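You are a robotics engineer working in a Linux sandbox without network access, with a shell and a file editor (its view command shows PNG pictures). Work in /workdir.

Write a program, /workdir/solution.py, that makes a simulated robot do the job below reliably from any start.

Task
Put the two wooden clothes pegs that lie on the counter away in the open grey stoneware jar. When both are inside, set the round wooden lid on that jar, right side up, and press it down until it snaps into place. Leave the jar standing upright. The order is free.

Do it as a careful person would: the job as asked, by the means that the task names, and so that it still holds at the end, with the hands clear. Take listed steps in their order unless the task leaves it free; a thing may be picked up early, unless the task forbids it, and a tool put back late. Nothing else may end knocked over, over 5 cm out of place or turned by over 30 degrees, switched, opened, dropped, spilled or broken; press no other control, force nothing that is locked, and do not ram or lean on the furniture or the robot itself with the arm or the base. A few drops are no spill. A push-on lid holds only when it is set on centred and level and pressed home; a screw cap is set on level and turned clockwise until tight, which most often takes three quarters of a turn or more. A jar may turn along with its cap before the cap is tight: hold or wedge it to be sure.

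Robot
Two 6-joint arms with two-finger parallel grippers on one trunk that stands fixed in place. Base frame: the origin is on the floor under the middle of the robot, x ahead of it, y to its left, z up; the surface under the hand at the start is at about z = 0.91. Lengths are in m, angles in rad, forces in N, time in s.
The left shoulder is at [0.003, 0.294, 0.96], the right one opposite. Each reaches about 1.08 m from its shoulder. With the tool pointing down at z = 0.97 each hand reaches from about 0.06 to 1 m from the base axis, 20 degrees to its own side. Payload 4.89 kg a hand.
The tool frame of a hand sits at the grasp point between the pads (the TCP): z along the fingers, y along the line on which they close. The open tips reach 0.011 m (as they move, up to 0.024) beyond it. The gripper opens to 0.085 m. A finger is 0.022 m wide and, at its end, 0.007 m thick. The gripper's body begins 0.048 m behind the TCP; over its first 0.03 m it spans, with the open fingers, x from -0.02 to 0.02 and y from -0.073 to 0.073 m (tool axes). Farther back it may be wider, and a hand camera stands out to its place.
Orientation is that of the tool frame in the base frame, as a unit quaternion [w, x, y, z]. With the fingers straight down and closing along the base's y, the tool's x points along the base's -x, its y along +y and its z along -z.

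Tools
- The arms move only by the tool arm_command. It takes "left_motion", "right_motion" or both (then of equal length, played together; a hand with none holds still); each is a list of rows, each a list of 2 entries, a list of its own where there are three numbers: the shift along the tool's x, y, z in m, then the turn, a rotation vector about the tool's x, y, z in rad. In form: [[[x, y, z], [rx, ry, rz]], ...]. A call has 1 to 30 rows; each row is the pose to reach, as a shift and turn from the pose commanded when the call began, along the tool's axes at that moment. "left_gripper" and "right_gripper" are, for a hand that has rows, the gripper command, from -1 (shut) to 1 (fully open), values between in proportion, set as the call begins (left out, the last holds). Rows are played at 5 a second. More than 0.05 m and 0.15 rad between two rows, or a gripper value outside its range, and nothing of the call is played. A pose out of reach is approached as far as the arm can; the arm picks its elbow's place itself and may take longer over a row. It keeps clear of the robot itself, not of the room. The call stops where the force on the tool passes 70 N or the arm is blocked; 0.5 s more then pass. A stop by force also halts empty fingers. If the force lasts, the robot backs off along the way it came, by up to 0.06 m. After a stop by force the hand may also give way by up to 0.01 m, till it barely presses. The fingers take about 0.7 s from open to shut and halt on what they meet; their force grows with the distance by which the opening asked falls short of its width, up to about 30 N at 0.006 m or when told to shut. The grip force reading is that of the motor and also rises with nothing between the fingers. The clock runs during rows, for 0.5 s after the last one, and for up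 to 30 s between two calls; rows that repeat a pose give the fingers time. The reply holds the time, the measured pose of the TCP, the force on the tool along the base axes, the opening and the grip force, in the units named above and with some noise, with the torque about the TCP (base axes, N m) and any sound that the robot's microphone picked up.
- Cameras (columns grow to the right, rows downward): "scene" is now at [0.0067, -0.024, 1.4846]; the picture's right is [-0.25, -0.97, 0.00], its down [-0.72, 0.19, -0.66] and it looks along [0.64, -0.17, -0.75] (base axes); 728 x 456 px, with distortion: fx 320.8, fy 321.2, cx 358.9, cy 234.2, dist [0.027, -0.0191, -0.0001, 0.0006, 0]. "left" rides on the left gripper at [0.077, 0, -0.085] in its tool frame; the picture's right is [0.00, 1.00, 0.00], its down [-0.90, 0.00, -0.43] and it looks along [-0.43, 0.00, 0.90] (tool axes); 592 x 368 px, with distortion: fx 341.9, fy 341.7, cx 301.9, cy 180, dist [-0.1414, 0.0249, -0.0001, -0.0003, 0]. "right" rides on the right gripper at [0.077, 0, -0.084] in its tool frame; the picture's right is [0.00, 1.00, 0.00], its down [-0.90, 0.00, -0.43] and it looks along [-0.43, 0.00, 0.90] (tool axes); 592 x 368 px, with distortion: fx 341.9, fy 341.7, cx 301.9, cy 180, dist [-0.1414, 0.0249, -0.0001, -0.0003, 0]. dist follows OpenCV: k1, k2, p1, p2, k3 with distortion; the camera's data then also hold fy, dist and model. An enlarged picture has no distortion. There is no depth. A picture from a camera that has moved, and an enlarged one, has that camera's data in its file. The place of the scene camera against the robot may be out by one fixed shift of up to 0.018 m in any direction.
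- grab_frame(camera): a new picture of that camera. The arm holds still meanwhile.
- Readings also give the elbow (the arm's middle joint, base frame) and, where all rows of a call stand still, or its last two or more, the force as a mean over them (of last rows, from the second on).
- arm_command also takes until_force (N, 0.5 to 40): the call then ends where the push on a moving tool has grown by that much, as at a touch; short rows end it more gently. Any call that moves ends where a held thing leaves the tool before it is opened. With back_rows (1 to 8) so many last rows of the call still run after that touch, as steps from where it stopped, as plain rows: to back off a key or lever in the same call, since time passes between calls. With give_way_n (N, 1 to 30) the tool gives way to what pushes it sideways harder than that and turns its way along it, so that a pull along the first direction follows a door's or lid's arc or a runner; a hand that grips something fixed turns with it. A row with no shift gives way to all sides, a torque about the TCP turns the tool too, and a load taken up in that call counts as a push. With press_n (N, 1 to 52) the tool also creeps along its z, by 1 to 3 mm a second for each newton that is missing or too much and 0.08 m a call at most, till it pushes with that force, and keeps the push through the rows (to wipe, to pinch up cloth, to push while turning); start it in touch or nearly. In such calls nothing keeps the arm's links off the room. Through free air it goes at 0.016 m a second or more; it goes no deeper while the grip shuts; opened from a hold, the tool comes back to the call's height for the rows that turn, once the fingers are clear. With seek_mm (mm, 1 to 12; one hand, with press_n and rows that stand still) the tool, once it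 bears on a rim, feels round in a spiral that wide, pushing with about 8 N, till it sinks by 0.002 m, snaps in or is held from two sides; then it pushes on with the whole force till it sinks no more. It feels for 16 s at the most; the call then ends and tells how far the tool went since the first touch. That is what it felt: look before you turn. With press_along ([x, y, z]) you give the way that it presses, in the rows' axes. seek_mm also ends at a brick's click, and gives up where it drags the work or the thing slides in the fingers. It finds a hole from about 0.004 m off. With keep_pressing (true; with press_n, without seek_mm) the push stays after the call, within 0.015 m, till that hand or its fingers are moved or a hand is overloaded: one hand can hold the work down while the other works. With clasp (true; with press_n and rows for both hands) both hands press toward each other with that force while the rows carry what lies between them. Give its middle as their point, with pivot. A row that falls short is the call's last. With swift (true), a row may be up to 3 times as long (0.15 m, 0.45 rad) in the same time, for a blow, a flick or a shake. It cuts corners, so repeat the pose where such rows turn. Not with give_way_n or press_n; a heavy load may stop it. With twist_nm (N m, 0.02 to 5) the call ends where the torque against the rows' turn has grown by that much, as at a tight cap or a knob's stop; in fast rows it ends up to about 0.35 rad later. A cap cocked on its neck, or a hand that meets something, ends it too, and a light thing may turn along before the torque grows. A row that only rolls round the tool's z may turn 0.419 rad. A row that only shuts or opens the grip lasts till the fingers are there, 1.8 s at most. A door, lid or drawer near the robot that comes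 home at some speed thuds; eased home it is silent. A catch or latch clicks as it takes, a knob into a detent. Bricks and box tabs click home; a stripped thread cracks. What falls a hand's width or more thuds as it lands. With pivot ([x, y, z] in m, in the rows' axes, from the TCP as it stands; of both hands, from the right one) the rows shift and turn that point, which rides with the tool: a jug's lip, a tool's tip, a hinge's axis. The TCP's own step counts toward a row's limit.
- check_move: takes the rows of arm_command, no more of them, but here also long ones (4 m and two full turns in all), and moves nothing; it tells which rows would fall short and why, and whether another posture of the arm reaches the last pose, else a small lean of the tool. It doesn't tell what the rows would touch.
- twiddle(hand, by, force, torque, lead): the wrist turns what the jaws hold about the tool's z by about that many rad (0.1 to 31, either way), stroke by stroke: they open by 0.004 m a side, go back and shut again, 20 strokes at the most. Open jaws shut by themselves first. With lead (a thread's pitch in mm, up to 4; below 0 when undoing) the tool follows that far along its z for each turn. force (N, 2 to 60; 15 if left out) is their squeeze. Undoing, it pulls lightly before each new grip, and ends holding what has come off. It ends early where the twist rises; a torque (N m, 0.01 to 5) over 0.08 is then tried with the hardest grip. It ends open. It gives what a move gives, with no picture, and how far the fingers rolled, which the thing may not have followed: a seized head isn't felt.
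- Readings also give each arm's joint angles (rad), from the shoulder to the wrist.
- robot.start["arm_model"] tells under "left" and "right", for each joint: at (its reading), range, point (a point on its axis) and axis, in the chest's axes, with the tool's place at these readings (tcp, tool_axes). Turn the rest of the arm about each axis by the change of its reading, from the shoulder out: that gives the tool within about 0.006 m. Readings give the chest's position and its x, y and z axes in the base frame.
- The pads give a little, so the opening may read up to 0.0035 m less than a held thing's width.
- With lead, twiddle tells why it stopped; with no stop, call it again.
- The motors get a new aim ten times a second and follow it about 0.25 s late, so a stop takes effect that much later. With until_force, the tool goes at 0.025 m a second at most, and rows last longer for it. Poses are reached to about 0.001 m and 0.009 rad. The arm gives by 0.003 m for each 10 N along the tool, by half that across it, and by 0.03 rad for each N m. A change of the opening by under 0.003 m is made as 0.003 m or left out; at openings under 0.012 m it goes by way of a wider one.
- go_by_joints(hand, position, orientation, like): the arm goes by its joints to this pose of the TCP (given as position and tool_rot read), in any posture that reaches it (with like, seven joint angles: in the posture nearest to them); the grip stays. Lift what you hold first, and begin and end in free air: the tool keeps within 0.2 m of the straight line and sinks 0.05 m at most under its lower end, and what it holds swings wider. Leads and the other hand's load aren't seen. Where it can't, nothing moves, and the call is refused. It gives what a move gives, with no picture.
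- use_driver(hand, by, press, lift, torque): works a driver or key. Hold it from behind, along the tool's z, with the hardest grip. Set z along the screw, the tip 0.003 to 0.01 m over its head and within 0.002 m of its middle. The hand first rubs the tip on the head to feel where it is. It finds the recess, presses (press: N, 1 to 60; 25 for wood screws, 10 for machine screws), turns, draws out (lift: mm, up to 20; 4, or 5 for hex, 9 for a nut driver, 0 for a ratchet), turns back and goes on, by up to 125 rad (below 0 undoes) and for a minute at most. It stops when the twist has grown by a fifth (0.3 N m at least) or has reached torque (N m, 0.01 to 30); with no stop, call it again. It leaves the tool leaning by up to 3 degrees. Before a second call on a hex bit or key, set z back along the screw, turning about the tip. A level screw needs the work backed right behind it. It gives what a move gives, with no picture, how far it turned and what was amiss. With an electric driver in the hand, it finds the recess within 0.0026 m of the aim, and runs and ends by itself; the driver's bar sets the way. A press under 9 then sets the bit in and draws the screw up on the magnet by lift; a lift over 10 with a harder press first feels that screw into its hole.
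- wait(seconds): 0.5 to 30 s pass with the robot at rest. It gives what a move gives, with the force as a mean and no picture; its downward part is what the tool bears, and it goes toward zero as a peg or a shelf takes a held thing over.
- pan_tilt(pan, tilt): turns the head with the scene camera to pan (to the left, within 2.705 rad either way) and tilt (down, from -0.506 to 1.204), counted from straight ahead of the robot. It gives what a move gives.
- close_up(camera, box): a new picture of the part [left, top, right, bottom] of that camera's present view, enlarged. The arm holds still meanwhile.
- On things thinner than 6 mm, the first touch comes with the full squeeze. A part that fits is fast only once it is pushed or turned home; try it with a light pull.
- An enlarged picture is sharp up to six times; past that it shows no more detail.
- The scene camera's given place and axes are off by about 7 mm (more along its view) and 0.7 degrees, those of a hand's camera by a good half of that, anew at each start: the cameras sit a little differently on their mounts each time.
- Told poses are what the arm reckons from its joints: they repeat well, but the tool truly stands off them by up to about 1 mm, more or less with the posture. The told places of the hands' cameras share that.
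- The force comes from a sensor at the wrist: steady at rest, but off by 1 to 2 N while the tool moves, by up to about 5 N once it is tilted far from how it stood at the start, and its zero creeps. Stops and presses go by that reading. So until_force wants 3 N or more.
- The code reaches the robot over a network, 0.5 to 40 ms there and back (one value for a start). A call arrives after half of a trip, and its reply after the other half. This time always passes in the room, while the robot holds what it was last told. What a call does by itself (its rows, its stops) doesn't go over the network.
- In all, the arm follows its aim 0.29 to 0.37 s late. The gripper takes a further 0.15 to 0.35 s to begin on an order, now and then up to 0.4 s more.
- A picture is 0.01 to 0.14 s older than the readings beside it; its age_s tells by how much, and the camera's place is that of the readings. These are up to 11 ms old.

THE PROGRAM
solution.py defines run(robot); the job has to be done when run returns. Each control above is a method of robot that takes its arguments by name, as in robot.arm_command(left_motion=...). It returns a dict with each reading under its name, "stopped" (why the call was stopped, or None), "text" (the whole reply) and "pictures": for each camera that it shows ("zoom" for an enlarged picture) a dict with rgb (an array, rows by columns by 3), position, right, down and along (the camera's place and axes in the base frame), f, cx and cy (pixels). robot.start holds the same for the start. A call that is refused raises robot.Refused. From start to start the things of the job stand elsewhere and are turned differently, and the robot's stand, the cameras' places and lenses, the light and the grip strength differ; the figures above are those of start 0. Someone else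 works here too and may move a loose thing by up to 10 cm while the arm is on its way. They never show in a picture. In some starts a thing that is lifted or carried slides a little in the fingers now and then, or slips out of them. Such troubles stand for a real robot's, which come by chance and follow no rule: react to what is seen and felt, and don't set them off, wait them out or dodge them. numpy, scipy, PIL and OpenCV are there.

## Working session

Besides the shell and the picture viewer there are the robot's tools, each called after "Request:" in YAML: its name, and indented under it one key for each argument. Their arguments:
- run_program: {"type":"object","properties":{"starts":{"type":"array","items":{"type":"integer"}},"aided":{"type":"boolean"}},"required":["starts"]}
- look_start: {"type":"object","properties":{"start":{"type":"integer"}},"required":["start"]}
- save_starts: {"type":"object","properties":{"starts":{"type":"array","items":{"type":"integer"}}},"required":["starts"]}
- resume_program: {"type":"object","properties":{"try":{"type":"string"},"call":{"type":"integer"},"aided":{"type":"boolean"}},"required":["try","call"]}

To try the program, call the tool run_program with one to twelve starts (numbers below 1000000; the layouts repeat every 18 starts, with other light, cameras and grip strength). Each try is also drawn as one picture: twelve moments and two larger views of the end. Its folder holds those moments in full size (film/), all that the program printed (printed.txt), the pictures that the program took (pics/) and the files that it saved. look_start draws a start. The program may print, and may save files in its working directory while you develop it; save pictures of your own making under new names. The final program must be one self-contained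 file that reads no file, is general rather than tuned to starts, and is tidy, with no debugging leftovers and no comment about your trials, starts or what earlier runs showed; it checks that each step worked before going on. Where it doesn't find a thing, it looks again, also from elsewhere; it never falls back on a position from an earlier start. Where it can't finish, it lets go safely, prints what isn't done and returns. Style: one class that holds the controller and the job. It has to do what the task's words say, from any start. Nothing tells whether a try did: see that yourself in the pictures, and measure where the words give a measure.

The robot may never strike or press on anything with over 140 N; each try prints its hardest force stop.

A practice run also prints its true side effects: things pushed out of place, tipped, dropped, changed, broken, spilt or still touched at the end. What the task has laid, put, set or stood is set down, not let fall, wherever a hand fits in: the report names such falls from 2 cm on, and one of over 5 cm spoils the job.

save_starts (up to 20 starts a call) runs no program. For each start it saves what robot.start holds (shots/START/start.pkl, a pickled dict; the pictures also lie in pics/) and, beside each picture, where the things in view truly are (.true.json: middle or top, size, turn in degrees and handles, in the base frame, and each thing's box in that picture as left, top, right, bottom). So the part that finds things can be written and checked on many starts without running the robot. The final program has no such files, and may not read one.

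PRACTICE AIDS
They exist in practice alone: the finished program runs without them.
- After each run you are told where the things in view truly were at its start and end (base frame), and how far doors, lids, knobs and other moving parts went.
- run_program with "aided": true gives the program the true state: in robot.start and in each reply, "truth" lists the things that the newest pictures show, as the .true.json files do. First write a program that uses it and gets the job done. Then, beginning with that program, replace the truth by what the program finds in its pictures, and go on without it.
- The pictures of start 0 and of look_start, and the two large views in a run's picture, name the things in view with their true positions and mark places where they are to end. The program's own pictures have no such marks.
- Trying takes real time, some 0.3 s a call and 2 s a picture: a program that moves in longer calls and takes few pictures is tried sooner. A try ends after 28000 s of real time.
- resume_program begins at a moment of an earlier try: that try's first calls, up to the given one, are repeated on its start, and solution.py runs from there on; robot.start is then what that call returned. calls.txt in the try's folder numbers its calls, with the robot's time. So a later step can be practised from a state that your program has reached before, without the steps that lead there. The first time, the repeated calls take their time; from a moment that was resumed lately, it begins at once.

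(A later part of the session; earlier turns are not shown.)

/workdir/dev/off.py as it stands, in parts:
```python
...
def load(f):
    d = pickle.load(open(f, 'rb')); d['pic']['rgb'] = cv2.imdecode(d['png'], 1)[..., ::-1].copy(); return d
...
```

```bash
cd /workdir && cat src/3vision.py
```

```text
    # ------------------------------------------------------------------ pictures

    @staticmethod
    def project(picture, points):
        """Pixel columns and rows of points in the base frame; far outside for those behind the lens."""
        axes = np.array([picture["right"], picture["down"], picture["along"]])
        local = (np.asarray(points) - picture["position"]) @ axes.T
        depth = np.maximum(local[..., 2], 1e-6)
        x, y = local[..., 0] / depth, local[..., 1] / depth
        r2 = x * x + y * y
        k1, k2, p1, p2, k3 = picture.get("dist", np.zeros(5))
        gain = 1 + r2 * (k1 + r2 * (k2 + r2 * k3))
        u = picture["f"] * (x * gain + 2 * p1 * x * y + p2 * (r2 + 2 * x * x))
        v = picture.get("fy", picture["f"]) * (y * gain + p1 * (r2 + 2 * y * y) + 2 * p2 * x * y)
        pixels = np.stack([u + picture["cx"], v + picture["cy"]], -1)
        return np.where((r2 < 4)[..., None], pixels, -1e3)

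    def sample(self, picture, points):
        """The colours at a 2-D array of points, and which of the points are in view."""
        pixels = self.project(picture, points).astype(np.float32)
        rows, columns = picture["rgb"].shape[:2]
        seen = np.all((pixels >= 0) & (pixels <= [columns - 1, rows - 1]), axis=-1)
        colours = cv2.remap(picture["rgb"].astype(np.float32), pixels, None, cv2.INTER_LINEAR,
                            borderMode=cv2.BORDER_REPLICATE)
        return colours, seen

    def plan_view(self, picture, centre, half, cell):
        """The picture laid on the level plane through centre: its points, colours and part in view."""
        x, y = (np.arange(-h, h + cell / 2, cell) for h in np.broadcast_to(half, 2))
        points = np.stack(np.meshgrid(x, y, 0.0, indexing="ij"), -1)[:, :, 0] + centre
        return (points, *self.sample(picture, points))

    @staticmethod
    def woodiness(colours, dark=25.0):
        """How yellow the colours are, which sets pale wood off from red-brown and grey."""
        return colours @ np.float32([-0.4, 1.4, -1.0]) / (colours.mean(-1) + dark)

    @staticmethod
    def peaks(score, least, apart, most):
        """Indices of the highest cells of a score map that lie some cells apart."""
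        score, found = score.astype(np.float32), []
        while len(found) < most and score.max() >= least:
            row, column = np.unravel_index(score.argmax(), score.shape)
            found.append((row, column))
            cv2.circle(score, (int(column), int(row)), int(apart), -1.0, -1)
        return found

    @staticmethod
    def ring_score(image, seen, radius, faint):
        """For each cell, how well the edges at that radius (in cells) run round it, from -1 to 1."""
        image = cv2.GaussianBlur(image, (0, 0), 1.0)
        down, across = np.gradient(image)
        weight = seen / (cv2.GaussianBlur(down ** 2 + across ** 2, (0, 0), 1.0) + faint ** 2)
        reach = int(radius) + 5
        row, column = np.mgrid[-reach:reach + 1, -reach:reach + 1]
        ring = np.exp(-0.5 * ((np.hypot(row, column) - radius) / 1.2) ** 2)
        angle = 2 * np.arctan2(column, row)
        parts = ((down ** 2 - across ** 2, np.cos(angle)), (2 * down * across, np.sin(angle)))
        return sum(cv2.filter2D(np.float32(field * weight), -1, np.float32(ring * wave / ring.sum()),
                                borderType=cv2.BORDER_CONSTANT) for field, wave in parts)

    def spot_jars(self, picture, around, half, least=0.3):
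        """Rough middles of grey rings with the size and height of the jar's rim, likeliest first."""
        cell = 0.002
        points, colours, seen = self.plan_view(picture, [*around[:2], RIM], np.add(half, 0.07), cell)
        score = self.ring_score(np.log(colours.mean(-1) + 20), seen, (JAR_RADIUS - JAR_WALL / 2) / cell, 0.03)
        wood = self.woodiness(colours)
        score[cv2.medianBlur(np.uint8(wood > np.median(wood) + 0.2), 31) > 0] = 0
        return [(points[at], score[at]) for at in self.peaks(score, least, 0.05 / cell, 3)]

    def spot_lids(self, picture, around, half, top, least=0.1):
        """Rough middles of wooden discs of the lid's size at the height top, likeliest first."""
        cell = 0.003
        points, colours, seen = self.plan_view(picture, [*around[:2], top], np.add(half, 0.08), cell)
        wood = self.woodiness(colours)
        wood = (wood - np.median(wood)) * seen
        distance = np.hypot(*np.mgrid[-28:29, -28:29]) * cell
        disc, surround = distance < LID_RADIUS, abs(distance - LID_RADIUS - 0.012) < 0.012
        contrast = cv2.filter2D(wood, -1, np.float32(disc / disc.sum() - surround / surround.sum()))
        score = contrast * np.clip(2 * self.ring_score(wood, seen, LID_RADIUS / cell, 0.02), 0.5, 1)
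        return [(points[at], score[at]) for at in self.peaks(score, least, 0.08 / cell, 3)]

    def spot_pegs(self, picture, around, half, least=0.03):
        """Rough middles and headings of wooden bars of a peg's size on the counter, likeliest first."""
        cell = 0.002
        points, colours, seen = self.plan_view(picture, [*around[:2], COUNTER + 0.7 * PEG_HEIGHT], half, cell)
        wood = self.woodiness(colours, 100.0)
        x, y = np.mgrid[-26:27, -26:27] * cell
        headings, scores = np.arange(0, np.pi, np.pi / 18), []
        for heading in headings:
            along, across = x * np.cos(heading) + y * np.sin(heading), y * np.cos(heading) - x * np.sin(heading)

            def patch(at_along, at_across, half_length, half_width):
                box = (np.clip((half_length - abs(along - at_along)) / cell + 0.5, 0, 1)
                       * np.clip((half_width - abs(across - at_across)) / cell + 0.5, 0, 1))
                return cv2.filter2D(wood, -1, np.float32(box / box.sum()))

            body = np.minimum(patch(-0.017, 0, 0.017, 0.006), patch(0.017, 0, 0.017, 0.006))
            surround = [patch(0, -0.014, 0.034, 0.003), patch(0, 0.014, 0.034, 0.003),
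                        patch(-0.044, 0, 0.003, 0.006), patch(0.044, 0, 0.003, 0.006)]
            scores.append((body - 0.4 * np.max(surround, 0) - 0.6 * np.mean(surround, 0)) * seen)
        score, best = np.max(scores, 0), np.argmax(scores, 0)
        return [(points[at], headings[best[at]], score[at]) for at in self.peaks(score, least, 0.035 / cell, 6)]

    def fit_circle(self, picture, centre, radius, strength, search):
        """Fit a level circle to the edge that strength(colours) falls across, going outward.

        Gives its middle on the plane of the guess, its apparent radius, and the share of it that was seen.
        """
        centre, step = np.array(centre, float), 0.00025
        angles = np.linspace(0, 2 * np.pi, 180, endpoint=False)
        rays = np.stack([np.cos(angles), np.sin(angles), 0 * angles], -1)
        for span in (search, 0.004, 0.002):
            radii = radius + np.arange(-span - 0.002, span + 0.002, step)
            colours, seen = self.sample(picture, centre + rays[:, None] * radii[:, None])
            fall = -np.gradient(cv2.GaussianBlur(strength(colours), (0, 0), sigmaX=2.0, sigmaY=0.8), axis=1)[:, 8:-8]
            best = fall.argmax(1)
            sharp = seen.all(1) & (fall.max(1) > 0.01) & (best > 0) & (best < fall.shape[1] - 1)
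            if sharp.sum() < 20:
                return centre, radius, 0.0
            edge = (centre + rays * radii[best + 8, None])[sharp, :2]
            fit = least_squares(lambda circle: np.linalg.norm(edge - circle[:2], axis=1) - circle[2],
                                [*centre[:2], np.median(radii[best + 8][sharp])], loss="cauchy", f_scale=span / 8)
            centre[:2], radius = fit.x[:2], fit.x[2]
        return centre, radius, np.sum(abs(fit.fun) < 0.0007) / len(angles)

    def see_jar(self, picture, around, half=0.12, share=0.4):
        """The middle of the jar's rim in a hand's picture and its apparent radius, or None."""
        for guess, _ in self.spot_jars(picture, around, half, 0.15):
            centre, radius, seen = self.fit_circle(picture, guess, JAR_RADIUS,
                                                   lambda colours: np.log(colours[..., 1] + 20), 0.006)
            if seen > share and abs(radius / JAR_RADIUS - 1) < 0.06:
                return centre, radius
        return None

    def see_lid(self, picture, around, half=0.12):
        """The middle of the lid's top in a hand's picture, its height taken from its size, or None."""
        for guess, _ in self.spot_lids(picture, around, half, around[2], 0.06):
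            centre, radius, seen = self.fit_circle(picture, guess, LID_RADIUS,
                                                   lambda colours: 4 * self.woodiness(colours, 100.0), 0.014)
            if seen > 0.45 and abs(radius / LID_RADIUS - 1) < 0.25:
                return picture["position"] + (centre - picture["position"]) * LID_RADIUS / radius
        return None

    def fit_peg(self, picture, middle, heading):
        """Fit a peg's outline, forked or seen edge on. Gives its middle and the heading of its fork, or None."""
        along, across = np.mgrid[-0.044:0.0441:0.001, -0.014:0.0141:0.0005]

        def band(half_width):
            return (np.clip((PEG_LENGTH / 2 - abs(along)) / 0.002 + 0.5, 0, 1)
                    * np.clip((half_width - abs(across)) / 0.0015 + 0.5, 0, 1))

        def colours(x, y, heading):
            return self.sample(picture, [x, y, COUNTER + PEG_HEIGHT] + along[..., None] * self.toward(heading)
                               + across[..., None] * self.toward(heading + np.pi / 2))[0]

        def mismatch(peg, shape):
            wood = self.woodiness(colours(*peg), 300.0)
            return -np.mean((wood - wood.mean()) * shape) / (wood.std() * shape.std() + 1e-9)

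        forked = band(0.0064 + 0.025 * along) * (1 - band(0.0016 + 0.1 * along) * (along > -0.002))
        fits = []
        for shape, turn in ((forked, 0.0), (forked, np.pi), (band(PEG_HEIGHT / 2), 0.0)):
            simplex = [*middle[:2], heading + turn] + np.vstack([np.zeros(3), np.diag([0.003, 0.003, 0.1])])
            fits.append(minimize(mismatch, simplex[0], (shape,), "Nelder-Mead",
                                 options={"initial_simplex": simplex, "xatol": 1e-3, "fatol": 1e-3}))
        fit = min(fits, key=lambda each: each.fun)
        green = colours(*fit.x)[..., 1] + 1
        paleness = green[forked > 0.5].mean() / np.median(green[forked < 0.5])
        self.note("peg fit", np.array([-fit.fun, paleness, *fit.x]))
        return (np.array([*fit.x[:2], COUNTER]), self.wrap(fit.x[2])) if fit.fun < -0.7 and paleness > 1.0 else None

    def see_peg(self, picture, around, half=0.17):
        """The peg nearest a place in a hand's picture, or None. The others are noted as being in the way."""
        fits = [self.fit_peg(picture, *spot[:2]) for spot in self.spot_pegs(picture, around, half)[:4]]
        found = sorted(filter(None, fits), key=lambda peg: self.apart(peg[0], around))
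        self.pegs = found[1:] + [peg for peg in self.pegs if all(self.apart(peg[0], new[0]) > 0.03 for new in found)]
        return found[0] if found else None

    def count_stowed(self, picture):
        """How many pegs' worth of wood a picture from above shows on the jar's floor."""
        cell = 0.001
        points, colours, seen = self.plan_view(picture, [*self.jar[:2], COUNTER + 0.018], 0.06, cell)
        floor = seen & (np.linalg.norm(points[..., :2] - self.jar[:2], axis=-1) < JAR_RADIUS)
        wood = self.woodiness(cv2.GaussianBlur(colours, (0, 0), 1.0))[floor]
        return np.sum(wood > np.median(wood) + 0.06) * cell ** 2 / 0.0008

    # ------------------------------------------------------------------ looking

    def picture(self, camera):
        """A new picture, with the camera's place put right as far as that is known."""
        picture = dict(self.robot.grab_frame(camera=camera)["pictures"][camera])
        if camera == "scene":
            error = self.scene_error
        else:
            error = self.measured(camera)[1] @ self.lens_error.get(camera, np.zeros(3))
        picture["position"] = np.array(picture["position"]) + error
        return picture

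    def turns(self, hand, headings=HEADINGS):
        """Headings in the order of how little the wrist has to turn for them."""
        return sorted(headings, key=lambda heading: abs(heading - self.aim[hand][3] % (2 * np.pi)))

    def look_down(self, hand, point, height, headings=HEADINGS):
        """A picture by a hand's camera from straight above a point, or None if it can't get there."""
        lens = np.array([point[0], point[1], height])
        goals = [self.pose_with(self.lens[hand], lens, heading, 0.3) for heading in self.turns(hand, headings)]
        self.park(OTHER[hand])
        if not goals or not self.travel(hand, goals, (min(TRAVEL_HEIGHT, goals[0][2]), TRAVEL_HEIGHT)):
            return None
        self.shift([hand], 0.0)
        return self.picture(hand)

    def calibrate(self, hand, around):
        """Look at the jar with the hand turned different ways, which tells where jar and camera truly are."""
        self.grip(hand, FULL_OPENING)
        for _ in range(3):
            headings, terms, values = HEADINGS, [], []
            while len(terms) < 3 and (picture := self.look_down(hand, around, RIM + 0.22, headings)):
                sight = self.see_jar(picture, around, share=0.55)
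                if not sight:
                    return False
                around, radius = sight
                apparent = picture["position"] + (around - picture["position"]) * JAR_RADIUS / radius
                terms.append(np.hstack([np.eye(3)[:, :2], -self.measured(hand)[1]]))
                values.append(apparent - RIM * UP)
                headings = [heading for heading in headings if abs(self.wrap(heading - self.aim[hand][3])) > 1.2]
            if len(terms) < 2:
                return False
            terms, values = np.vstack(terms), np.concatenate(values)
            best = np.linalg.lstsq(terms, values, rcond=None)[0]
            self.note("calibration", hand, best, len(values) // 3, abs(terms @ best - values).max())
            if abs(terms @ best - values).max() < 0.0025 and np.linalg.norm(best[2:4]) < 0.018:
                self.jar, self.lens_error[hand] = np.array([*best[:2], RIM]), best[2:]
                return True
        return False

    def views(self):
        """Pictures of the counter, first by the head and then, for as long as is asked, by the hands."""
        self.park(*HANDS)
        for pan in (0.0, -0.45, 0.45):
            if abs(self.state["head pan, tilt"] - np.array([pan, 0.9])).max() > 0.02:
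                self.state = self.robot.pan_tilt(pan=pan, tilt=0.9)
            yield self.picture("scene")
            self.park(*HANDS)
        for x, y in ((0.68, -0.1), (0.5, -0.4), (0.36, -0.12), (0.68, 0.15), (0.42, 0.3)):
            picture = self.look_down(self.nearer_hand((x, y)), (x, y), COUNTER + 0.45)
            if picture:
                yield picture

    @staticmethod
    def nearer_hand(point):
        return "left" if point[1] > 0.1 else "right"

    def measure_jar(self, hand, around):
        """Measure the jar from above a place; tells if it is there."""
        if hand not in self.lens_error:
            return self.calibrate(hand, around)
        for _ in range(3):
            picture = self.look_down(hand, around, RIM + 0.22)
            sight = picture and self.see_jar(picture, around, share=0.5)
            if not sight:
                return False
            self.jar = sight[0]
            if self.apart(self.jar, around) < 0.02:
                self.wood_in_jar = self.count_stowed(picture)
                return True
            around = self.jar
        return False

    def find_jar(self, hand):
        """Measure the jar where it was, or else wherever it has got to."""
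        if self.jar is not None and self.measure_jar(hand, self.jar):
            return
        for picture in self.views():
            for guess, _ in self.spot_jars(picture, REACH_MIDDLE, REACH_HALF)[:2]:
                if self.measure_jar(hand, guess):
                    if not self.scene_error.any() and self.apart(self.jar, guess) < 0.04:
                        self.scene_error = self.jar - guess
                    return
        raise RuntimeError("the open jar isn't to be seen standing on the counter")

    def glance(self, picture):
        """Note from the head's picture if the jar or the lid has been moved; tells if so."""
        moved = False
        for guess, _ in self.spot_jars(picture, self.jar, 0.13, 0.58)[:1]:
            if self.apart(guess, self.jar) > 0.02:
                self.jar, moved = guess, True
        around, half = (REACH_MIDDLE, REACH_HALF) if self.lid is None else (self.lid, 0.2)
        for guess, _ in self.spot_lids(picture, around, half, COUNTER + LID_HEIGHT, 0.14)[:1]:
            if self.lid is None or self.apart(guess, self.lid) > 0.025:
                self.lid, moved = guess, True
        return moved
```

```bash
cd /workdir && cat src/4pegs.py
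```

```text
    # ------------------------------------------------------------------ the pegs

    def find_peg(self):
        """A peg on the counter as a hand's camera sees it, or None."""
        tried = []
        for index, picture in enumerate(self.views()):
            if index == 0:
                self.glance(picture)
            spots = self.spot_pegs(picture, REACH_MIDDLE, REACH_HALF)
            spots.sort(key=lambda spot: -spot[2] * (0.4 if spot[0][0] > self.clutter_from + 0.1 else 1.0))
            self.pegs = [spot[:2] for spot in spots[:PEG_COUNT - self.stowed]]
            fresh = [spot[0] for spot in spots if all(self.apart(spot[0], old) > 0.05 for old in tried)]
            for guess in fresh[:2]:
                tried.append(guess)
                peg = self.measure_peg(guess)
                if peg:
                    return peg
        return None

    def measure_peg(self, guess):
        """Look at a peg from above, or from as nearly above as a hand gets."""
        hand = self.nearer_hand(guess)
        for share in (0.0, 0.2, 0.4):
            picture = self.look_down(hand, guess + share * (self.jar - guess), RIM + 0.17)
            if picture:
                return self.see_peg(picture, guess)
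        return None

    def peg_grasp(self, peg, along, turn, lean, opening):
        """The pose whose finger tips, just clear of the counter, meet at a place along the peg."""
        middle, heading = peg
        tips = middle + self.toward(heading) * along + UP * (0.0015 + FINGER_HALF_WIDTH * abs(np.sin(lean)))
        held = PEG_LENGTH if opening == FULL_OPENING else 0.0
        return self.pose_with(UP * self.tip_length(held), tips, heading + turn, lean)

    def choose_grasp(self, peg, styles, margin, hands=HANDS):
        """The first hand and style of grasp by which the peg can be reached, or None."""
        for hand in sorted(hands, key=lambda hand: hand != self.nearer_hand(peg[0])):
            for style in styles:
                grasp, opening = self.peg_grasp(peg, *style), style[-1]
                if self.room(self.hand_balls(grasp, opening)) < margin:
                    continue
                self.park(OTHER[hand])
                if self.plan(hand, grasp, opening=opening, margin=margin) is not None:
                    return hand, style
        return None

    def holds_peg(self, hand):
        return bool(self.carried[hand]) and 0.005 < self.opening(hand) < PEG_LENGTH + 0.004

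    def take_peg(self, peg, hand, style):
        """Grip a peg, looking at it again from just above, and lift it a little; tells if it is held."""
        if hand not in self.lens_error:
            self.find_jar(hand)
        self.grip(hand, style[-1])
        grasp = self.peg_grasp(peg, *style)
        if not self.travel(hand, [self.shifted(grasp, UP * 0.15)]):
            return False
        if self.glance(self.picture("scene")):
            return False
        for height in (0.04, 0.0):
            self.shift([hand], 0.0)
            seen = self.see_peg(self.picture(hand), peg[0], 0.09)
            if seen is None or self.apart(seen[0], peg[0]) > 0.02 or abs(np.sin(seen[1] - peg[1])) > 0.25:
                return False
            peg = seen[0], peg[1] + self.wrap(2 * (seen[1] - peg[1])) / 2
            short = self.descend({hand: self.shifted(self.peg_grasp(peg, *style), UP * height)})
            if short > 0.004:
                return False
        if short > 0:
            self.shift([hand], UP * 0.001)
        self.grip(hand, 0.0)
        body = peg[0] + UP * PEG_HEIGHT / 2 + np.outer([-0.03, -0.01, 0.01, 0.03], self.toward(peg[1]))
        self.carried[hand] = [[*local, 0.009] for local in (body - self.aim[hand][:3]) @ self.aim_axes[hand]]
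        return self.holds_peg(hand) and not self.shift([hand], UP * PEG_LIFT, step=0.007) and self.holds_peg(hand)

    def carry_peg_low(self, hand, goals):
        height = self.aim[hand][2]
        return self.travel(hand, goals, (height, height + 0.015))

    def set_peg_down(self, hand):
        """If the hand holds a peg, lower that until it rests on what is below it, and let go."""
        if self.holds_peg(hand):
            lowest = self.aim[hand][2] + min(self.aim_axes[hand][2] @ ball[:3] for ball in self.carried[hand])
            self.descend({hand: self.shifted(self.aim[hand], UP * (COUNTER + PEG_HEIGHT / 2 - lowest))}, 4.0)
            self.grip(hand, min(FULL_OPENING, self.opening(hand) + 0.02))
        self.carried[hand] = []

    def lay_peg_handy(self, peg):
        """Take an awkward peg any way that fits and lay it on a free spot, turned for a slanting grip."""
        leans = np.radians([0, 20, -20, 35, -35, 50])
        styles = [(along, turn, lean, opening) for along, opening in ((0.0, PEG_OPENING), (-0.023, 0.026), (0.02, 0.03))
                  for lean in leans for turn in (0, np.pi)]
        styles += [(0.0, turn, lean, FULL_OPENING) for lean in leans for turn in (np.pi / 2, -np.pi / 2)]
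        spots = [np.array([self.clutter_from - back, y, COUNTER])
                 for back in (0.1, 0.15, 0.2) for y in np.arange(-0.28, 0.2, 0.04)]
        spots.sort(key=lambda spot: self.apart(spot, peg[0]) + 2 * self.apart(spot, (0.45, -0.15)))
        headings = sorted(np.radians([130, 165, 200]), key=lambda heading: abs(self.wrap(heading - peg[1])))
        places = [(spot, heading) for spot in spots for heading in headings
                  if all(self.apart(spot, post) > post[3] + 0.065 for post in self.posts())
                  and self.room(self.hand_balls(self.peg_grasp((spot, heading), *NOSE_GRIPS[0]), PEG_OPENING)) > 0.018]
        usual = self.clutter_from
        choice = self.choose_grasp(peg, styles, 0.012) or self.choose_grasp(peg, styles, 0.002)
        if choice is None:
            self.clutter_from = max(usual, peg[0][0] + 0.04)
            choice = self.choose_grasp(peg, styles, 0.002)
        if choice is None:
            raise RuntimeError("a peg lies where the fingers can't get at it")
        hand, style = choice
        if self.take_peg(peg, hand, style):
            goals = [self.shifted(self.peg_grasp(place, *style), UP * PEG_LIFT) for place in places]
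            if not self.carry_peg_low(hand, goals[:12]) and self.holds_peg(hand):
                self.travel(hand, goals)
        self.set_peg_down(hand)
        self.rise([hand])
        self.clutter_from = usual

    def bring_peg_to_jar(self, hand):
        """Carry the peg low to the jar's foot, so as not to raise it near the counter's edge; tells if it holds."""
        pose, gripped = self.aim[hand], self.opening(hand)
        local = np.mean(self.carried[hand], axis=0)[:3]
        middle = pose[:3] + self.aim_axes[hand] @ local
        if self.apart(middle, self.jar) > 0.17:
            goals = [self.pose_with(local, [*self.jar[:2], middle[2]] + 0.155 * self.toward(way), heading, pose[4])
                     for way in np.radians([140, 170, 200, 230]) for heading in HEADINGS[1:-1]]
            goals.sort(key=lambda goal: self.apart(goal, pose) + 0.1 * abs(self.wrap(goal[3] - pose[3])))
            self.carry_peg_low(hand, goals)
        return self.holds_peg(hand) and abs(self.opening(hand) - gripped) < 0.0004

    def hang_peg_into_jar(self, hand):
        """Lower the held peg, forked end first, to the jar's floor and let go; tells if that was done."""

        def inside(heading):
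            """The knuckles are wider than the mouth: they come down to just over it, across its middle."""
            return self.pose_with(-UP * 0.032, self.jar, heading, np.radians(-10))

        for _ in range(6):
            if not self.holds_peg(hand):
                return False
            goals = [self.shifted(inside(heading), UP * 0.145) for heading in self.turns(hand, HEADINGS[1:-1])]
            if not self.travel(hand, goals):
                continue
            self.shift([hand], 0.0)
            before, sight = self.jar, self.see_jar(self.picture(hand), self.jar)
            if not sight:
                self.find_jar(hand)
                continue
            self.jar = sight[0]
            if self.apart(self.jar, before) > 0.01 or not self.holds_peg(hand):
                continue
            goal = inside(self.aim[hand][3])
            self.move({hand: self.shifted(goal, UP * 0.125)})
            short = self.descend({hand: goal}, 4.0)
            if short < 0.03 and self.holds_peg(hand):
                if short > 0:
                    self.shift([hand], UP * 0.003)
                self.grip(hand, self.opening(hand) + 0.009)
                self.rise([hand], RIM + 0.03, 0.015)
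                return True
            self.rise([hand])
        return False

    def stow_peg(self, peg):
        """Take a peg slantwise by its nose, so that it hangs far enough below the fingers to be set down in the jar."""
        hands = [hand for hand in HANDS if self.apart(self.jar, self.arms[hand]["points"][0]) < 0.77]
        choice = self.choose_grasp(peg, NOSE_GRIPS, 0.012, hands or HANDS)
        if choice is None:
            self.lay_peg_handy(peg)
            return
        hand, style = choice
        if not (self.take_peg(peg, hand, style) and self.bring_peg_to_jar(hand)):
            self.set_peg_down(hand)
            return
        low = self.aim[hand].copy()
        try:
            released = self.hang_peg_into_jar(hand)
        finally:
            if self.holds_peg(hand):
                self.travel(hand, [low])
            self.set_peg_down(hand)
        aimed_at = self.jar
        self.rise([hand])
        self.grip(hand, FULL_OPENING)
        self.find_jar(hand)
        self.count_in(released and self.apart(self.jar, aimed_at) < 0.01)

    def count_in(self, expected):
        """Count one more peg if the last look into the jar showed it, or if it can lie hidden under another."""
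        self.note("wood in jar", expected, self.wood_counted, self.wood_in_jar)
        if self.wood_in_jar > self.wood_counted + 0.35 or (expected and self.stowed):
            self.stowed, self.wood_counted = self.stowed + 1, self.wood_in_jar

    def stow_pegs(self):
        for _ in range(24):
            peg = self.find_peg()
            if peg:
                self.stow_peg(peg)
            elif self.stowed and self.wood_in_jar > self.wood_counted + 0.08:
                self.count_in(True)
            else:
                raise RuntimeError("no further peg is to be seen on the counter")
            if self.stowed == PEG_COUNT:
                self.pegs = []
                return
        raise RuntimeError("the pegs couldn't be got into the jar")
```

```bash
cd /workdir && cat src/5lid.py; cat dev/off.py; cat /tmp/t3.py; ls runs/028_start2004 runs/028_start2004/film; sed -n 175,186p runs/028_start2004/calls.txt | cut -c1-400
```

```text
    # ------------------------------------------------------------------ the lid

    def measure_lid(self, guess):
        """Measure the lid from above a place; tells if it is there."""
        hand = "left" if guess[1] > -0.1 else "right"
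        for _ in range(3):
            picture = self.look_down(hand, guess, max(RIM + 0.17, guess[2] + 0.22))
            sight = self.see_lid(picture, guess) if picture else None
            if sight is None:
                return False
            self.lid, guess, near = sight, sight, self.apart(sight, guess) < 0.03
            if near:
                return True
        return False

    def find_lid(self):
        """Measure the lid where it was, or else wherever it has got to, on the counter or on the jar."""
        if self.lid is not None and self.measure_lid(self.lid):
            return
        for picture in self.views():
            spots = self.spot_lids(picture, REACH_MIDDLE, REACH_HALF, COUNTER + LID_HEIGHT, 0.07)[:2]
            spots += self.spot_lids(picture, self.jar, 0.08, RIM + LID_HEIGHT, 0.07)[:1]
            if any(self.measure_lid(guess) for guess, _ in sorted(spots, key=lambda spot: -spot[1])):
                return
        raise RuntimeError("the lid isn't to be seen lying flat")

    def clasp_poses(self, top, axis, gap):
        """Both open hands with their four finger tips at the lid's edge, or that gap away from it."""
        reach = np.sqrt(LID_RADIUS ** 2 - (FULL_OPENING / 2) ** 2) + gap
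        corner = np.array([FINGER_HALF_WIDTH, 0.0, self.tip_length(FULL_OPENING)])
        headings = {hand: axis - SIDE[hand] * np.pi / 2 for hand in HANDS}
        return {hand: self.pose_with(corner, top - UP * 0.009 - self.toward(heading) * reach, heading, CLASP_LEAN)
                for hand, heading in headings.items()}

    def clasp_axes(self):
        """Turns of the clasp that leave the hands room beside the jar, the best first."""
        rated = []
        lid, self.lid = self.lid, None
        for axis in np.radians(np.arange(-60, 61, 5)):
            room = min(self.room(self.hand_balls(pose, FULL_OPENING))
                       for gap in (0.0, 0.016) for pose in self.clasp_poses(lid, axis, gap).values())
            if room > 0.003 or lid[2] > RIM:
                rated.append((min(room, 0.02) - 0.01 * abs(axis), axis))
        self.lid = lid
        return [axis for _, axis in sorted(rated, reverse=True)]

    def flank_lid(self):
        """Bring the open hands high over either side of the lid. Gives the turn of their clasp, or None."""
        for hand in HANDS:
            self.grip(hand, FULL_OPENING)
        for axis in self.clasp_axes()[::2]:
            stations = [self.clasp_poses(self.raised(self.lid, TRAVEL_HEIGHT), axis, 0.02),
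                        self.clasp_poses(self.lid, axis, 0.0), self.clasp_poses(self.jar + UP * 0.05, axis, 0.0)]
            if (all(self.travel(hand, [stations[0][hand]]) for hand in HANDS)
                    and self.in_reach({hand: [poses[hand] for poses in stations] for hand in HANDS})):
                return axis
            self.park(*HANDS)
        return None

    def clasp_middle(self):
        return np.mean([self.measured(hand)[0] for hand in HANDS], axis=0)

    def squeeze(self):
        """The force with which the hands press on what lies between them."""
        return np.mean([-self.force(hand) @ self.toward(self.aim[hand][3]) for hand in HANDS]) - self.idle_squeeze

    def close_in(self, distance, **options):
        return self.move({hand: self.shifted(self.aim[hand], self.toward(self.aim[hand][3]) * distance)
                          for hand in HANDS}, **options)

    def tighten(self):
        """Close the hands in until they press firmly on the lid; tells if they do."""
        poses = self.clasp_poses(self.lid, 0.0, -0.006)
        for _ in range(14):
            missing = CLASP_FORCE - self.squeeze()
            if missing < 2.5:
                return True
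            if self.apart(*(self.measured(hand)[0] for hand in HANDS)) < self.apart(*poses.values()):
                break
            self.close_in(min(0.002, 0.00025 * missing), dwell=1)
        return False

    def let_go_of_lid(self):
        self.close_in(-0.005, step=0.002)
        self.close_in(-0.013, step=0.007)
        self.rise(HANDS)

    def holds_lid(self):
        return self.squeeze() > 3.0

    def carry_lid(self, middle, step=0.02):
        """Take the middle between the hands to a place, keeping up the squeeze; tells if the lid is still held."""
        shift = middle - self.clasp_middle()
        count = int(np.ceil(np.linalg.norm(shift) / 0.08))
        for _ in range(count):
            self.shift(HANDS, shift / count, step=step)
            if not self.tighten():
                return False
        return np.linalg.norm(middle - self.clasp_middle()) < 0.005

    def clasp_lid(self, axis):
        """Take the lid, which is wider than one gripper opens, between both hands; tells if they hold it."""
        on_counter = self.lid[2] < RIM
        if on_counter and self.glance(self.picture("scene")):
            return False
        for height in (0.04, 0.0):
            self.shift(HANDS, 0.0)
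            sight = self.see_lid(self.picture("left"), self.lid) if on_counter else self.lid
            if sight is None or self.apart(sight, self.lid) > 0.012:
                return False
            self.lid[:2] = sight[:2]
            if self.descend(self.clasp_poses(self.lid + UP * height, axis, 0.014)) > 0.003:
                return False
        self.idle_squeeze += self.squeeze()
        self.close_in(0.012, step=0.004)
        return self.tighten()

    def load(self):
        """The upward force on both hands together."""
        return sum(self.force(hand)[2] for hand in HANDS)

    def lower_lid(self, most, free):
        """Lower the lid until something bears it. Gives how far it sank, or None if nothing does."""
        start = self.clasp_middle()[2]
        while start - self.clasp_middle()[2] < most and self.holds_lid():
            if self.shift(HANDS, -UP * 0.0015, dwell=2):
                break
            borne = self.load() - free
            if borne > 3.5:
                self.shift(HANDS, UP * 0.00025 * borne, dwell=2)
                return start - self.clasp_middle()[2]
        return None

    def swing_lid(self, tilt, shift):
        """Tilt the lid about the edge of its plug under the right hand, that side down, and shift it."""
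        way = self.toward(self.aim["left"][3])
        turn = Rotation.from_rotvec(np.cross(UP, way) * tilt)
        edge = np.array([*self.clasp_middle()[:2], RIM]) + way * (JAR_RADIUS - JAR_WALL)
        return self.move({hand: [*(edge + turn.apply(pose[:3] - edge) + shift), pose[3], pose[4] - SIDE[hand] * tilt]
                          for hand, pose in self.aim.items()}, step=0.002, dwell=2)

    def ease_plug_in(self):
        """Dip one edge of the close-fitting plug into the mouth, slide it up to the wall and level the lid.

        Tells if the plug is in; either way the lid ends level.
        """
        way, tilt, start = self.toward(self.aim["left"][3]), np.radians(7), self.clasp_middle()[2]
        self.swing_lid(tilt, -way * 0.008 - UP * 0.008)
        free = self.load()
        dipped = self.lower_lid(0.02, free)
        self.note("dipped", dipped, self.squeeze())
        if dipped is not None:
            self.swing_lid(0.0, way * 0.012 + UP * 0.001)
        remaining = 3
        while dipped is not None and remaining and self.load() - free < 6.0:
            self.swing_lid(-tilt / 3, 0.0)
            remaining -= 1
        self.note("levelled", remaining, self.load() - free, self.squeeze())
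        if remaining:
            self.swing_lid(-tilt * remaining / 3, UP * 0.01)
            return False
        sank = self.lower_lid(0.01, free)
        self.note("sank", sank, start - self.clasp_middle()[2], self.squeeze())
        return sank is not None and (sank > 0.003 or start - self.clasp_middle()[2] > LID_CLEARANCE + LID_PLUG / 2)

    def sight_jar_past_lid(self, height):
        """Hold the lid beside the jar, where the hands' cameras look past it; tells if they see the rim."""
        sideways = self.toward(self.aim["left"][3] + np.pi / 2)
        for _ in range(5):
            side = np.copysign(0.1, (self.clasp_middle() - self.jar) @ sideways - 0.05)
            if not self.carry_lid([*self.jar[:2], height] + side * sideways):
                return False
            sights = [self.see_jar(self.picture(hand), self.jar, share=0.25) for hand in HANDS]
            sights = [sight[0] for sight in sights if sight]
            if sights and self.apart(np.mean(sights, axis=0), self.jar) < 0.005:
                return True
            if sights:
                self.jar = np.mean(sights, axis=0)
            elif not self.glance(self.picture("scene")):
                return False
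        return False

    def set_lid_down(self, rest, clear):
        """Carry the clasped lid at a clear height and set it down where the hands' middle comes to rest."""
        if self.holds_lid() and all(self.carry_lid([*place[:2], clear]) for place in (self.clasp_middle(), rest)):
            self.carry_lid(rest + UP * 0.015)
        self.lower_lid(self.clasp_middle()[2] - rest[2] + 0.01, self.load())

    def set_lid_on(self):
        """Carry the clasped lid over the jar and lower its plug into the mouth, or else put it back."""
        rest = self.clasp_middle()
        clear = rest[2] - self.lid[2] + RIM + LID_HEIGHT + LID_CLEARANCE
        held = self.carry_lid(rest + UP * 0.01, 0.004)
        for _ in range(3):
            if not (held and self.carry_lid([*self.clasp_middle()[:2], clear]) and self.sight_jar_past_lid(clear)
                    and self.carry_lid([*self.jar[:2], clear])):
                break
            if self.ease_plug_in():
                self.jar = np.array([*self.clasp_middle()[:2], RIM])
                self.lid = self.jar + UP * (LID_HEIGHT - LID_PLUG)
                return True
        self.set_lid_down(rest, clear)
        return False

    def open_spot(self):
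        """Where the lid's top would be on the open counter in front of the jar."""
        spots = [self.jar + 0.21 * self.toward(heading) for heading in np.radians([135, 225])]
        return np.array([*min(spots, key=lambda spot: self.apart(spot, self.lid))[:2], COUNTER + LID_HEIGHT])

    def take_lid_off(self):
        """Lift a lid that lies askew on the rim off again and lay it on the counter."""
        self.lid[2] = RIM + LID_HEIGHT - 0.65 * LID_PLUG
        axis = self.flank_lid()
        if axis is None:
            raise RuntimeError("the lid lies askew on the jar, out of the hands' reach")
        if self.clasp_lid(axis):
            middle, spot = self.clasp_middle(), self.open_spot()
            self.carry_lid(middle + UP * 0.02, 0.004)
            self.set_lid_down(middle + spot - self.lid, middle[2] + 0.035)
            self.lid = spot
        self.let_go_of_lid()

    def touch_lid(self, hand):
        """Set the finger tips lightly on the lid's middle. Gives the height of its top, or None."""
        self.park(OTHER[hand])
        self.grip(hand, PRESS_OPENING)
        tips = self.tip_length(PRESS_OPENING)
        goals = [np.array([*(self.lid + UP * (tips + 0.025)), heading, 0.0]) for heading in self.turns(hand)]
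        if self.travel(hand, goals) and self.descend({hand: self.shifted(self.aim[hand], -UP * 0.035)}, 4.0):
            return self.aim[hand][2] - tips
        return None

    def drag_lid(self):
        """Draw the lid under the finger tips toward the open counter in front of the jar."""
        way = (self.open_spot() - self.lid) * [1, 1, 0]
        hand = self.nearer_hand(self.lid + way)
        if self.touch_lid(hand):
            self.shift([hand], way * min(1.0, 0.06 / np.linalg.norm(way)), step=0.006, press_n=8)
            self.adopt_measured(hand)
        self.rise([hand])

    def press_lid(self):
        """Press the lid home if it lies in the mouth; tells if it snapped in and sits at the right height."""
        hand, home = self.nearer_hand(self.lid), RIM + LID_HEIGHT - LID_PLUG
        top = self.touch_lid(hand)
        self.note("touch", top and top - home)
        seated = top is not None and abs(top - home - 0.001) < 0.004
        for force in (20, 35, 52) if seated else ():
            self.shift([hand], 0.0, dwell=6, press_n=force)
            if self.snapped:
                break
        self.adopt_measured(hand)
        proud = self.aim[hand][2] - self.tip_length(PRESS_OPENING) - home
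        self.note("pressed", proud, self.snapped)
        self.rise([hand])
        self.grip(hand, FULL_OPENING)
        return seated and self.snapped and abs(proud) < 0.003

    def close_jar(self):
        self.find_jar("left")
        for _ in range(10):
            self.find_lid()
            if self.lid[2] > RIM:
                if self.press_lid():
                    return
                self.take_lid_off()
                self.measure_jar("left", self.jar)
                continue
            if abs(self.lid[2] - COUNTER - LID_HEIGHT) < 0.007:
                self.lid[2] = COUNTER + LID_HEIGHT
            self.clutter_from = max(self.clutter_from, self.lid[0] + 0.08)
            axis = self.flank_lid()
            if axis is None:
                self.drag_lid()
                continue
            is_on = self.clasp_lid(axis) and self.set_lid_on()
            self.let_go_of_lid()
            if not is_on:
                self.measure_jar("left", self.jar)
        raise RuntimeError("the lid didn't snap into place")

    # ------------------------------------------------------------------ the job

    def run(self):
        try:
            self.find_jar("right")
            self.clutter_from = self.jar[0]
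            self.stow_pegs()
            self.close_jar()
            print("Done: both pegs are in the jar and its lid has snapped into place.")
        except (RuntimeError, self.robot.Refused) as trouble:
            print(f"Not done: {trouble}. {self.stowed} of {PEG_COUNT} pegs are in the jar; its lid isn't pressed home.")
        with suppress(RuntimeError, self.robot.Refused):
            self.park(*HANDS)


def run(robot):
    PegsIntoJar(robot).run()
import sys, glob, pickle, json, re, numpy as np, cv2
sys.path.insert(0, '/workdir/dev')
from sol import *
np.set_printoptions(precision=4, suppress=True, linewidth=200, legacy='1.25')
def job():
    j = PegsIntoJar.__new__(PegsIntoJar); j.pegs = []; j.jar = j.lid = None; j.note = lambda *a: None; return j
def load(f):
    d = pickle.load(open(f, 'rb')); d['pic']['rgb'] = cv2.imdecode(d['png'], 1)[..., ::-1].copy(); return d
def true(d, name): return [t for t in d['truth'] if t['name'] == name and 'centre' in t]
def pics(pattern='*', cam='*'): return sorted(glob.glob('/workdir/runs/%s/p[0-9]*_%s.pkl' % (pattern, cam)))
def show(ims, cols=4, w=350, out='/workdir/v/m.png'):
    ims = [cv2.resize(np.uint8(np.clip(i if i.ndim == 3 else np.dstack([i] * 3), 0, 255)), (w, int(w * ims[0].shape[0] / ims[0].shape[1]))) for i in ims]
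    while len(ims) % cols: ims.append(ims[0] * 0)
    cv2.imwrite(out, np.vstack([np.hstack(ims[i:i + cols]) for i in range(0, len(ims), cols)])[..., ::-1])
class Fake:
    class Refused(Exception): pass
    def __init__(s, start): s.start = pickle.load(open('/workdir/shots/%d/start.pkl' % (start % 18), 'rb'))
    def check_move(s, **k): return {'text': 'every row is in reach'}
def job_at(run, call):
    j = PegsIntoJar(Fake(int(run.split('start')[1]))); j.note = lambda *a: None
    j.state = [r for n, r in pickle.load(open('/workdir/runs/%s/calls.pkl' % run, 'rb')) if n <= call][-1]
    for h in HANDS: j.adopt_measured(h)
    return j
import sys; sys.path.insert(0,'/workdir/dev')
from off import *
C=pickle.load(open('/workdir/runs/%s/calls.pkl'%sys.argv[1],'rb'))
for n,r in C:
    if int(sys.argv[2])<=n<=int(sys.argv[3]):
        t=[(x['centre'],x.get('tilt')) for x in r.get('truth',[]) if x['name'] in('stoneware jar','lid') and 'centre' in x]
        print(n, (np.array(r['left_position'])+r['right_position'])/2, np.array(r['left_wrist_force'])+r['right_wrist_force'], t)
runs/028_start2004:
calls.pkl
calls.txt
film
film.png
log.txt
p006_scene.pkl
p010_right.pkl
p014_right.pkl
p019_right.pkl
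p022_scene.pkl
p026_right.pkl
p032_scene.pkl
p034_right.pkl
p037_right.pkl
p046_right.pkl
p056_right.pkl
p059_scene.pkl
p063_right.pkl
p071_scene.pkl
p073_right.pkl
p076_right.pkl
p087_scene.pkl
p091_right.pkl
p095_scene.pkl
p097_right.pkl
p100_right.pkl
p106_scene.pkl
p110_right.pkl
p115_scene.pkl
p117_right.pkl
p120_right.pkl
p131_right.pkl
p134_scene.pkl
p138_left.pkl
p142_left.pkl
p147_scene.pkl
p151_left.pkl
p155_left.pkl
p160_scene.pkl
p164_right.pkl
p170_scene.pkl
p172_right.pkl
p175_right.pkl
p186_scene.pkl
p190_right.pkl
p195_scene.pkl
p197_right.pkl
p200_right.pkl
p209_right.pkl
p219_right.pkl
p225_left.pkl
p230_left.pkl
p234_left.pkl
p241_scene.pkl
p243_left.pkl
p246_left.pkl
p260_left.pkl
p261_right.pkl
p293_left.pkl
pics
printed.txt
solution.py

runs/028_start2004/film:
00_0s.png
01_24s.png
02_44s.png
03_74s.png
04_104s.png
05_123s.png
06_160s.png
07_188s.png
08_235s.png
09_308s.png
10_341s.png
11_394s.png
175 216.6 s grab_frame
176 219.1 s arm_command
177 220.6 s arm_command
178 221.9 s arm_command
179 221.9 s check_move
180 227.0 s arm_command
181 229.2 s arm_command
182 231.2 s arm_command
183 231.3 s check_move
184 233.9 s arm_command
185 235.2 s pan_tilt
186 235.3 s grab_frame
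```

```bash
cd /workdir && cat dev/wrap.py; python3 - <<'E'
import sys; sys.path.insert(0,'/workdir/dev')
from off import *
C=pickle.load(open('/workdir/runs/028_start2004/calls.pkl','rb'))
for n,r in C:
    if 175<=n<=186 and 'right_position' in r:
        t=[(x['name'],x['centre']) for x in r.get('truth',[]) if x['name'] in('stoneware jar',) and 'centre' in x]
        print(n, r['right_position'], r['right_joint angles'], r['right_elbow'], r['right_wrist_force'], r['right_grip_width'], r['stopped'], r.get('heard'), t)
E
```

```text
# ---- development logging (not part of the final program)
import pickle, time, traceback
np.set_printoptions(precision=4, suppress=True, linewidth=200, legacy='1.25')
LOG = []
class Spy:
    def __init__(s, r):
        s.r = r; s.start = r.start; s.Refused = r.Refused; s.n = 0; s.truth = r.start.get('truth', []); s.clock = 0; s.job = None
    def log(s, *a):
        LOG.append('[%d %.0fs] ' % (s.n, s.clock) + ' '.join('%.4f' % x if isinstance(x, float) else str(x) for x in a))
    def tr(s):
        return ' | '.join('%s %s y%d t%d' % (t['name'][-3:], t['centre'], t['yaw'], t['tilt']) for t in s.truth if t['name'] in ('lid', 'stoneware jar', 'clothes peg') and 'centre' in t and 'yaw' in t and 'tilt' in t)
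    def __getattr__(s, name):
        def call(**k):
            s.n += 1
            rep = getattr(s.r, name)(**k)
            s.truth = rep.get('truth', s.truth); s.clock = rep.get('clock', s.clock)
            if rep['stopped'] or rep.get('heard'): s.log('   !', (rep['stopped'] or '')[:75], rep.get('heard') or '', rep.get('left_grip_width'), rep.get('right_grip_width'))
            if name == 'check_move' and 'fall short' in rep['text']: s.log('   check', rep['text'][rep['text'].find('('):][:70])
            if name == 'arm_command': CALLS.append((s.n, {a: rep[a] for a in rep if a != 'text'}))
            return rep
        return call
CALLS = []
class Dev(PegsIntoJar):
    def note(s, *a): s.robot.log('  #', *a)
    def picture(s, c):
        p = super().picture(c)
        pickle.dump(dict(pic={k: v for k, v in p.items() if k != 'rgb'}, png=cv2.imencode('.png', p['rgb'][..., ::-1])[1], truth=s.robot.truth, by=[f.name for f in traceback.extract_stack() if f.name in PegsIntoJar.__dict__], jar=s.jar, lid=s.lid, stowed=s.stowed, aim=s.aim.get(c)), open('p%03d_%s.pkl' % (s.robot.n, c), 'wb'))
        return p
def traced(name, truth):
    f = getattr(PegsIntoJar, name)
    def g(s, *a, **k):
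        r = f(s, *a, **k)
        s.robot.log(name, *[x for x in a if isinstance(x, str)], '->', r, *(['jar', s.jar, 'lid', s.lid, 'TRUE', s.robot.tr()] if truth else []))
        return r
    setattr(Dev, name, g)
for n in 'find_jar find_peg take_peg lay_peg_handy hang_peg_into_jar find_lid clasp_lid set_lid_on press_lid drag_lid take_lid_off bring_peg_to_jar set_peg_down'.split():
    if hasattr(PegsIntoJar, n): traced(n, True)
for n in 'choose_grasp see_jar see_lid glance count_stowed carry_peg_low flank_lid'.split():
    if hasattr(PegsIntoJar, n): traced(n, False)
def resumed(spy):
    job = Dev.__new__(Dev)
    job.robot, job.state, job.snapped, job.aim, job.aim_axes = spy, spy.start, False, {}, {}
    for h in HANDS: job.adopt_measured(h)
    return job
def run(robot):
    spy = Spy(robot); t = time.process_time()
    try:
        job = Dev(spy) if 'arm_model' in spy.start and 'left' in spy.start.get('pictures', {}) else resumed(spy)
        (TEST if 'TEST' in globals() else Dev.run)(job)
    except Exception:
        spy.log(traceback.format_exc()); print(traceback.format_exc()[-600:])
    finally:
        spy.log('cpu', time.process_time() - t)
        open('log.txt', 'w').write('\n'.join(LOG) + '\n'); pickle.dump(CALLS, open('calls.pkl', 'wb'))
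176 [0.5838, -0.1764, 0.9349] [0.325, 0.349, 0.0, 2.286, 3.466, 1.864, -2.882] [0.195, -0.3671, 1.359] [-0.1, 1.7, 0.0] 0.0343 None None [('stoneware jar', [0.558, -0.018, 0.971])]
177 [0.5837, -0.1764, 0.9349] [0.325, 0.349, 0.0, 2.286, 3.468, 1.864, -2.882] [0.195, -0.3671, 1.359] [-0.1, 1.4, 0.5] 0.0109 None None [('stoneware jar', [0.558, -0.018, 0.971])]
178 [0.584, -0.1765, 0.9532] [0.325, 0.3, 0.0, 2.276, 3.409, 1.864, -2.882] [0.1771, -0.3729, 1.366] [-0.7, 1.8, 0.1] 0.0109 None None [('stoneware jar', [0.558, -0.018, 0.971])]
180 [0.5081, -0.1745, 0.9528] [0.271, 0.613, 0.0, 1.274, 1.021, 1.642, -0.058] [0.2942, -0.348, 1.3082] [-0.1, 1.1, -0.1] 0.0109 None None [('stoneware jar', [0.623, 0.0, 0.971])]
181 [0.4795, -0.1737, 0.9527] [0.002, 0.356, 0.0, 1.695, 1.29, 1.093, 0.454] [0.2079, -0.413, 1.3582] [0.4, 0.7, -0.1] 0.0 stopped in row 8 (right hand): the held thing left the tool; the commanded pose is now the measured one None [('stoneware jar', [0.623, 0.0, 0.971])]
182 [0.4793, -0.174, 1.1419] [0.0, 0.243, 0.0, 1.342, 0.827, 1.089, 0.452] [0.162, -0.413, 1.3729] [0.3, -0.3, -0.4] 0.0 None None [('stoneware jar', [0.623, 0.0, 0.971])]
184 [0.4192, -0.3301, 1.2801] [-0.126, -0.276, 0.0, 1.445, 1.169, 1.571, -0.127] [-0.054, -0.3991, 1.3691] [-0.2, -0.2, -0.5] 0.0 None None [('stoneware jar', [0.623, 0.0, 0.971])]
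```

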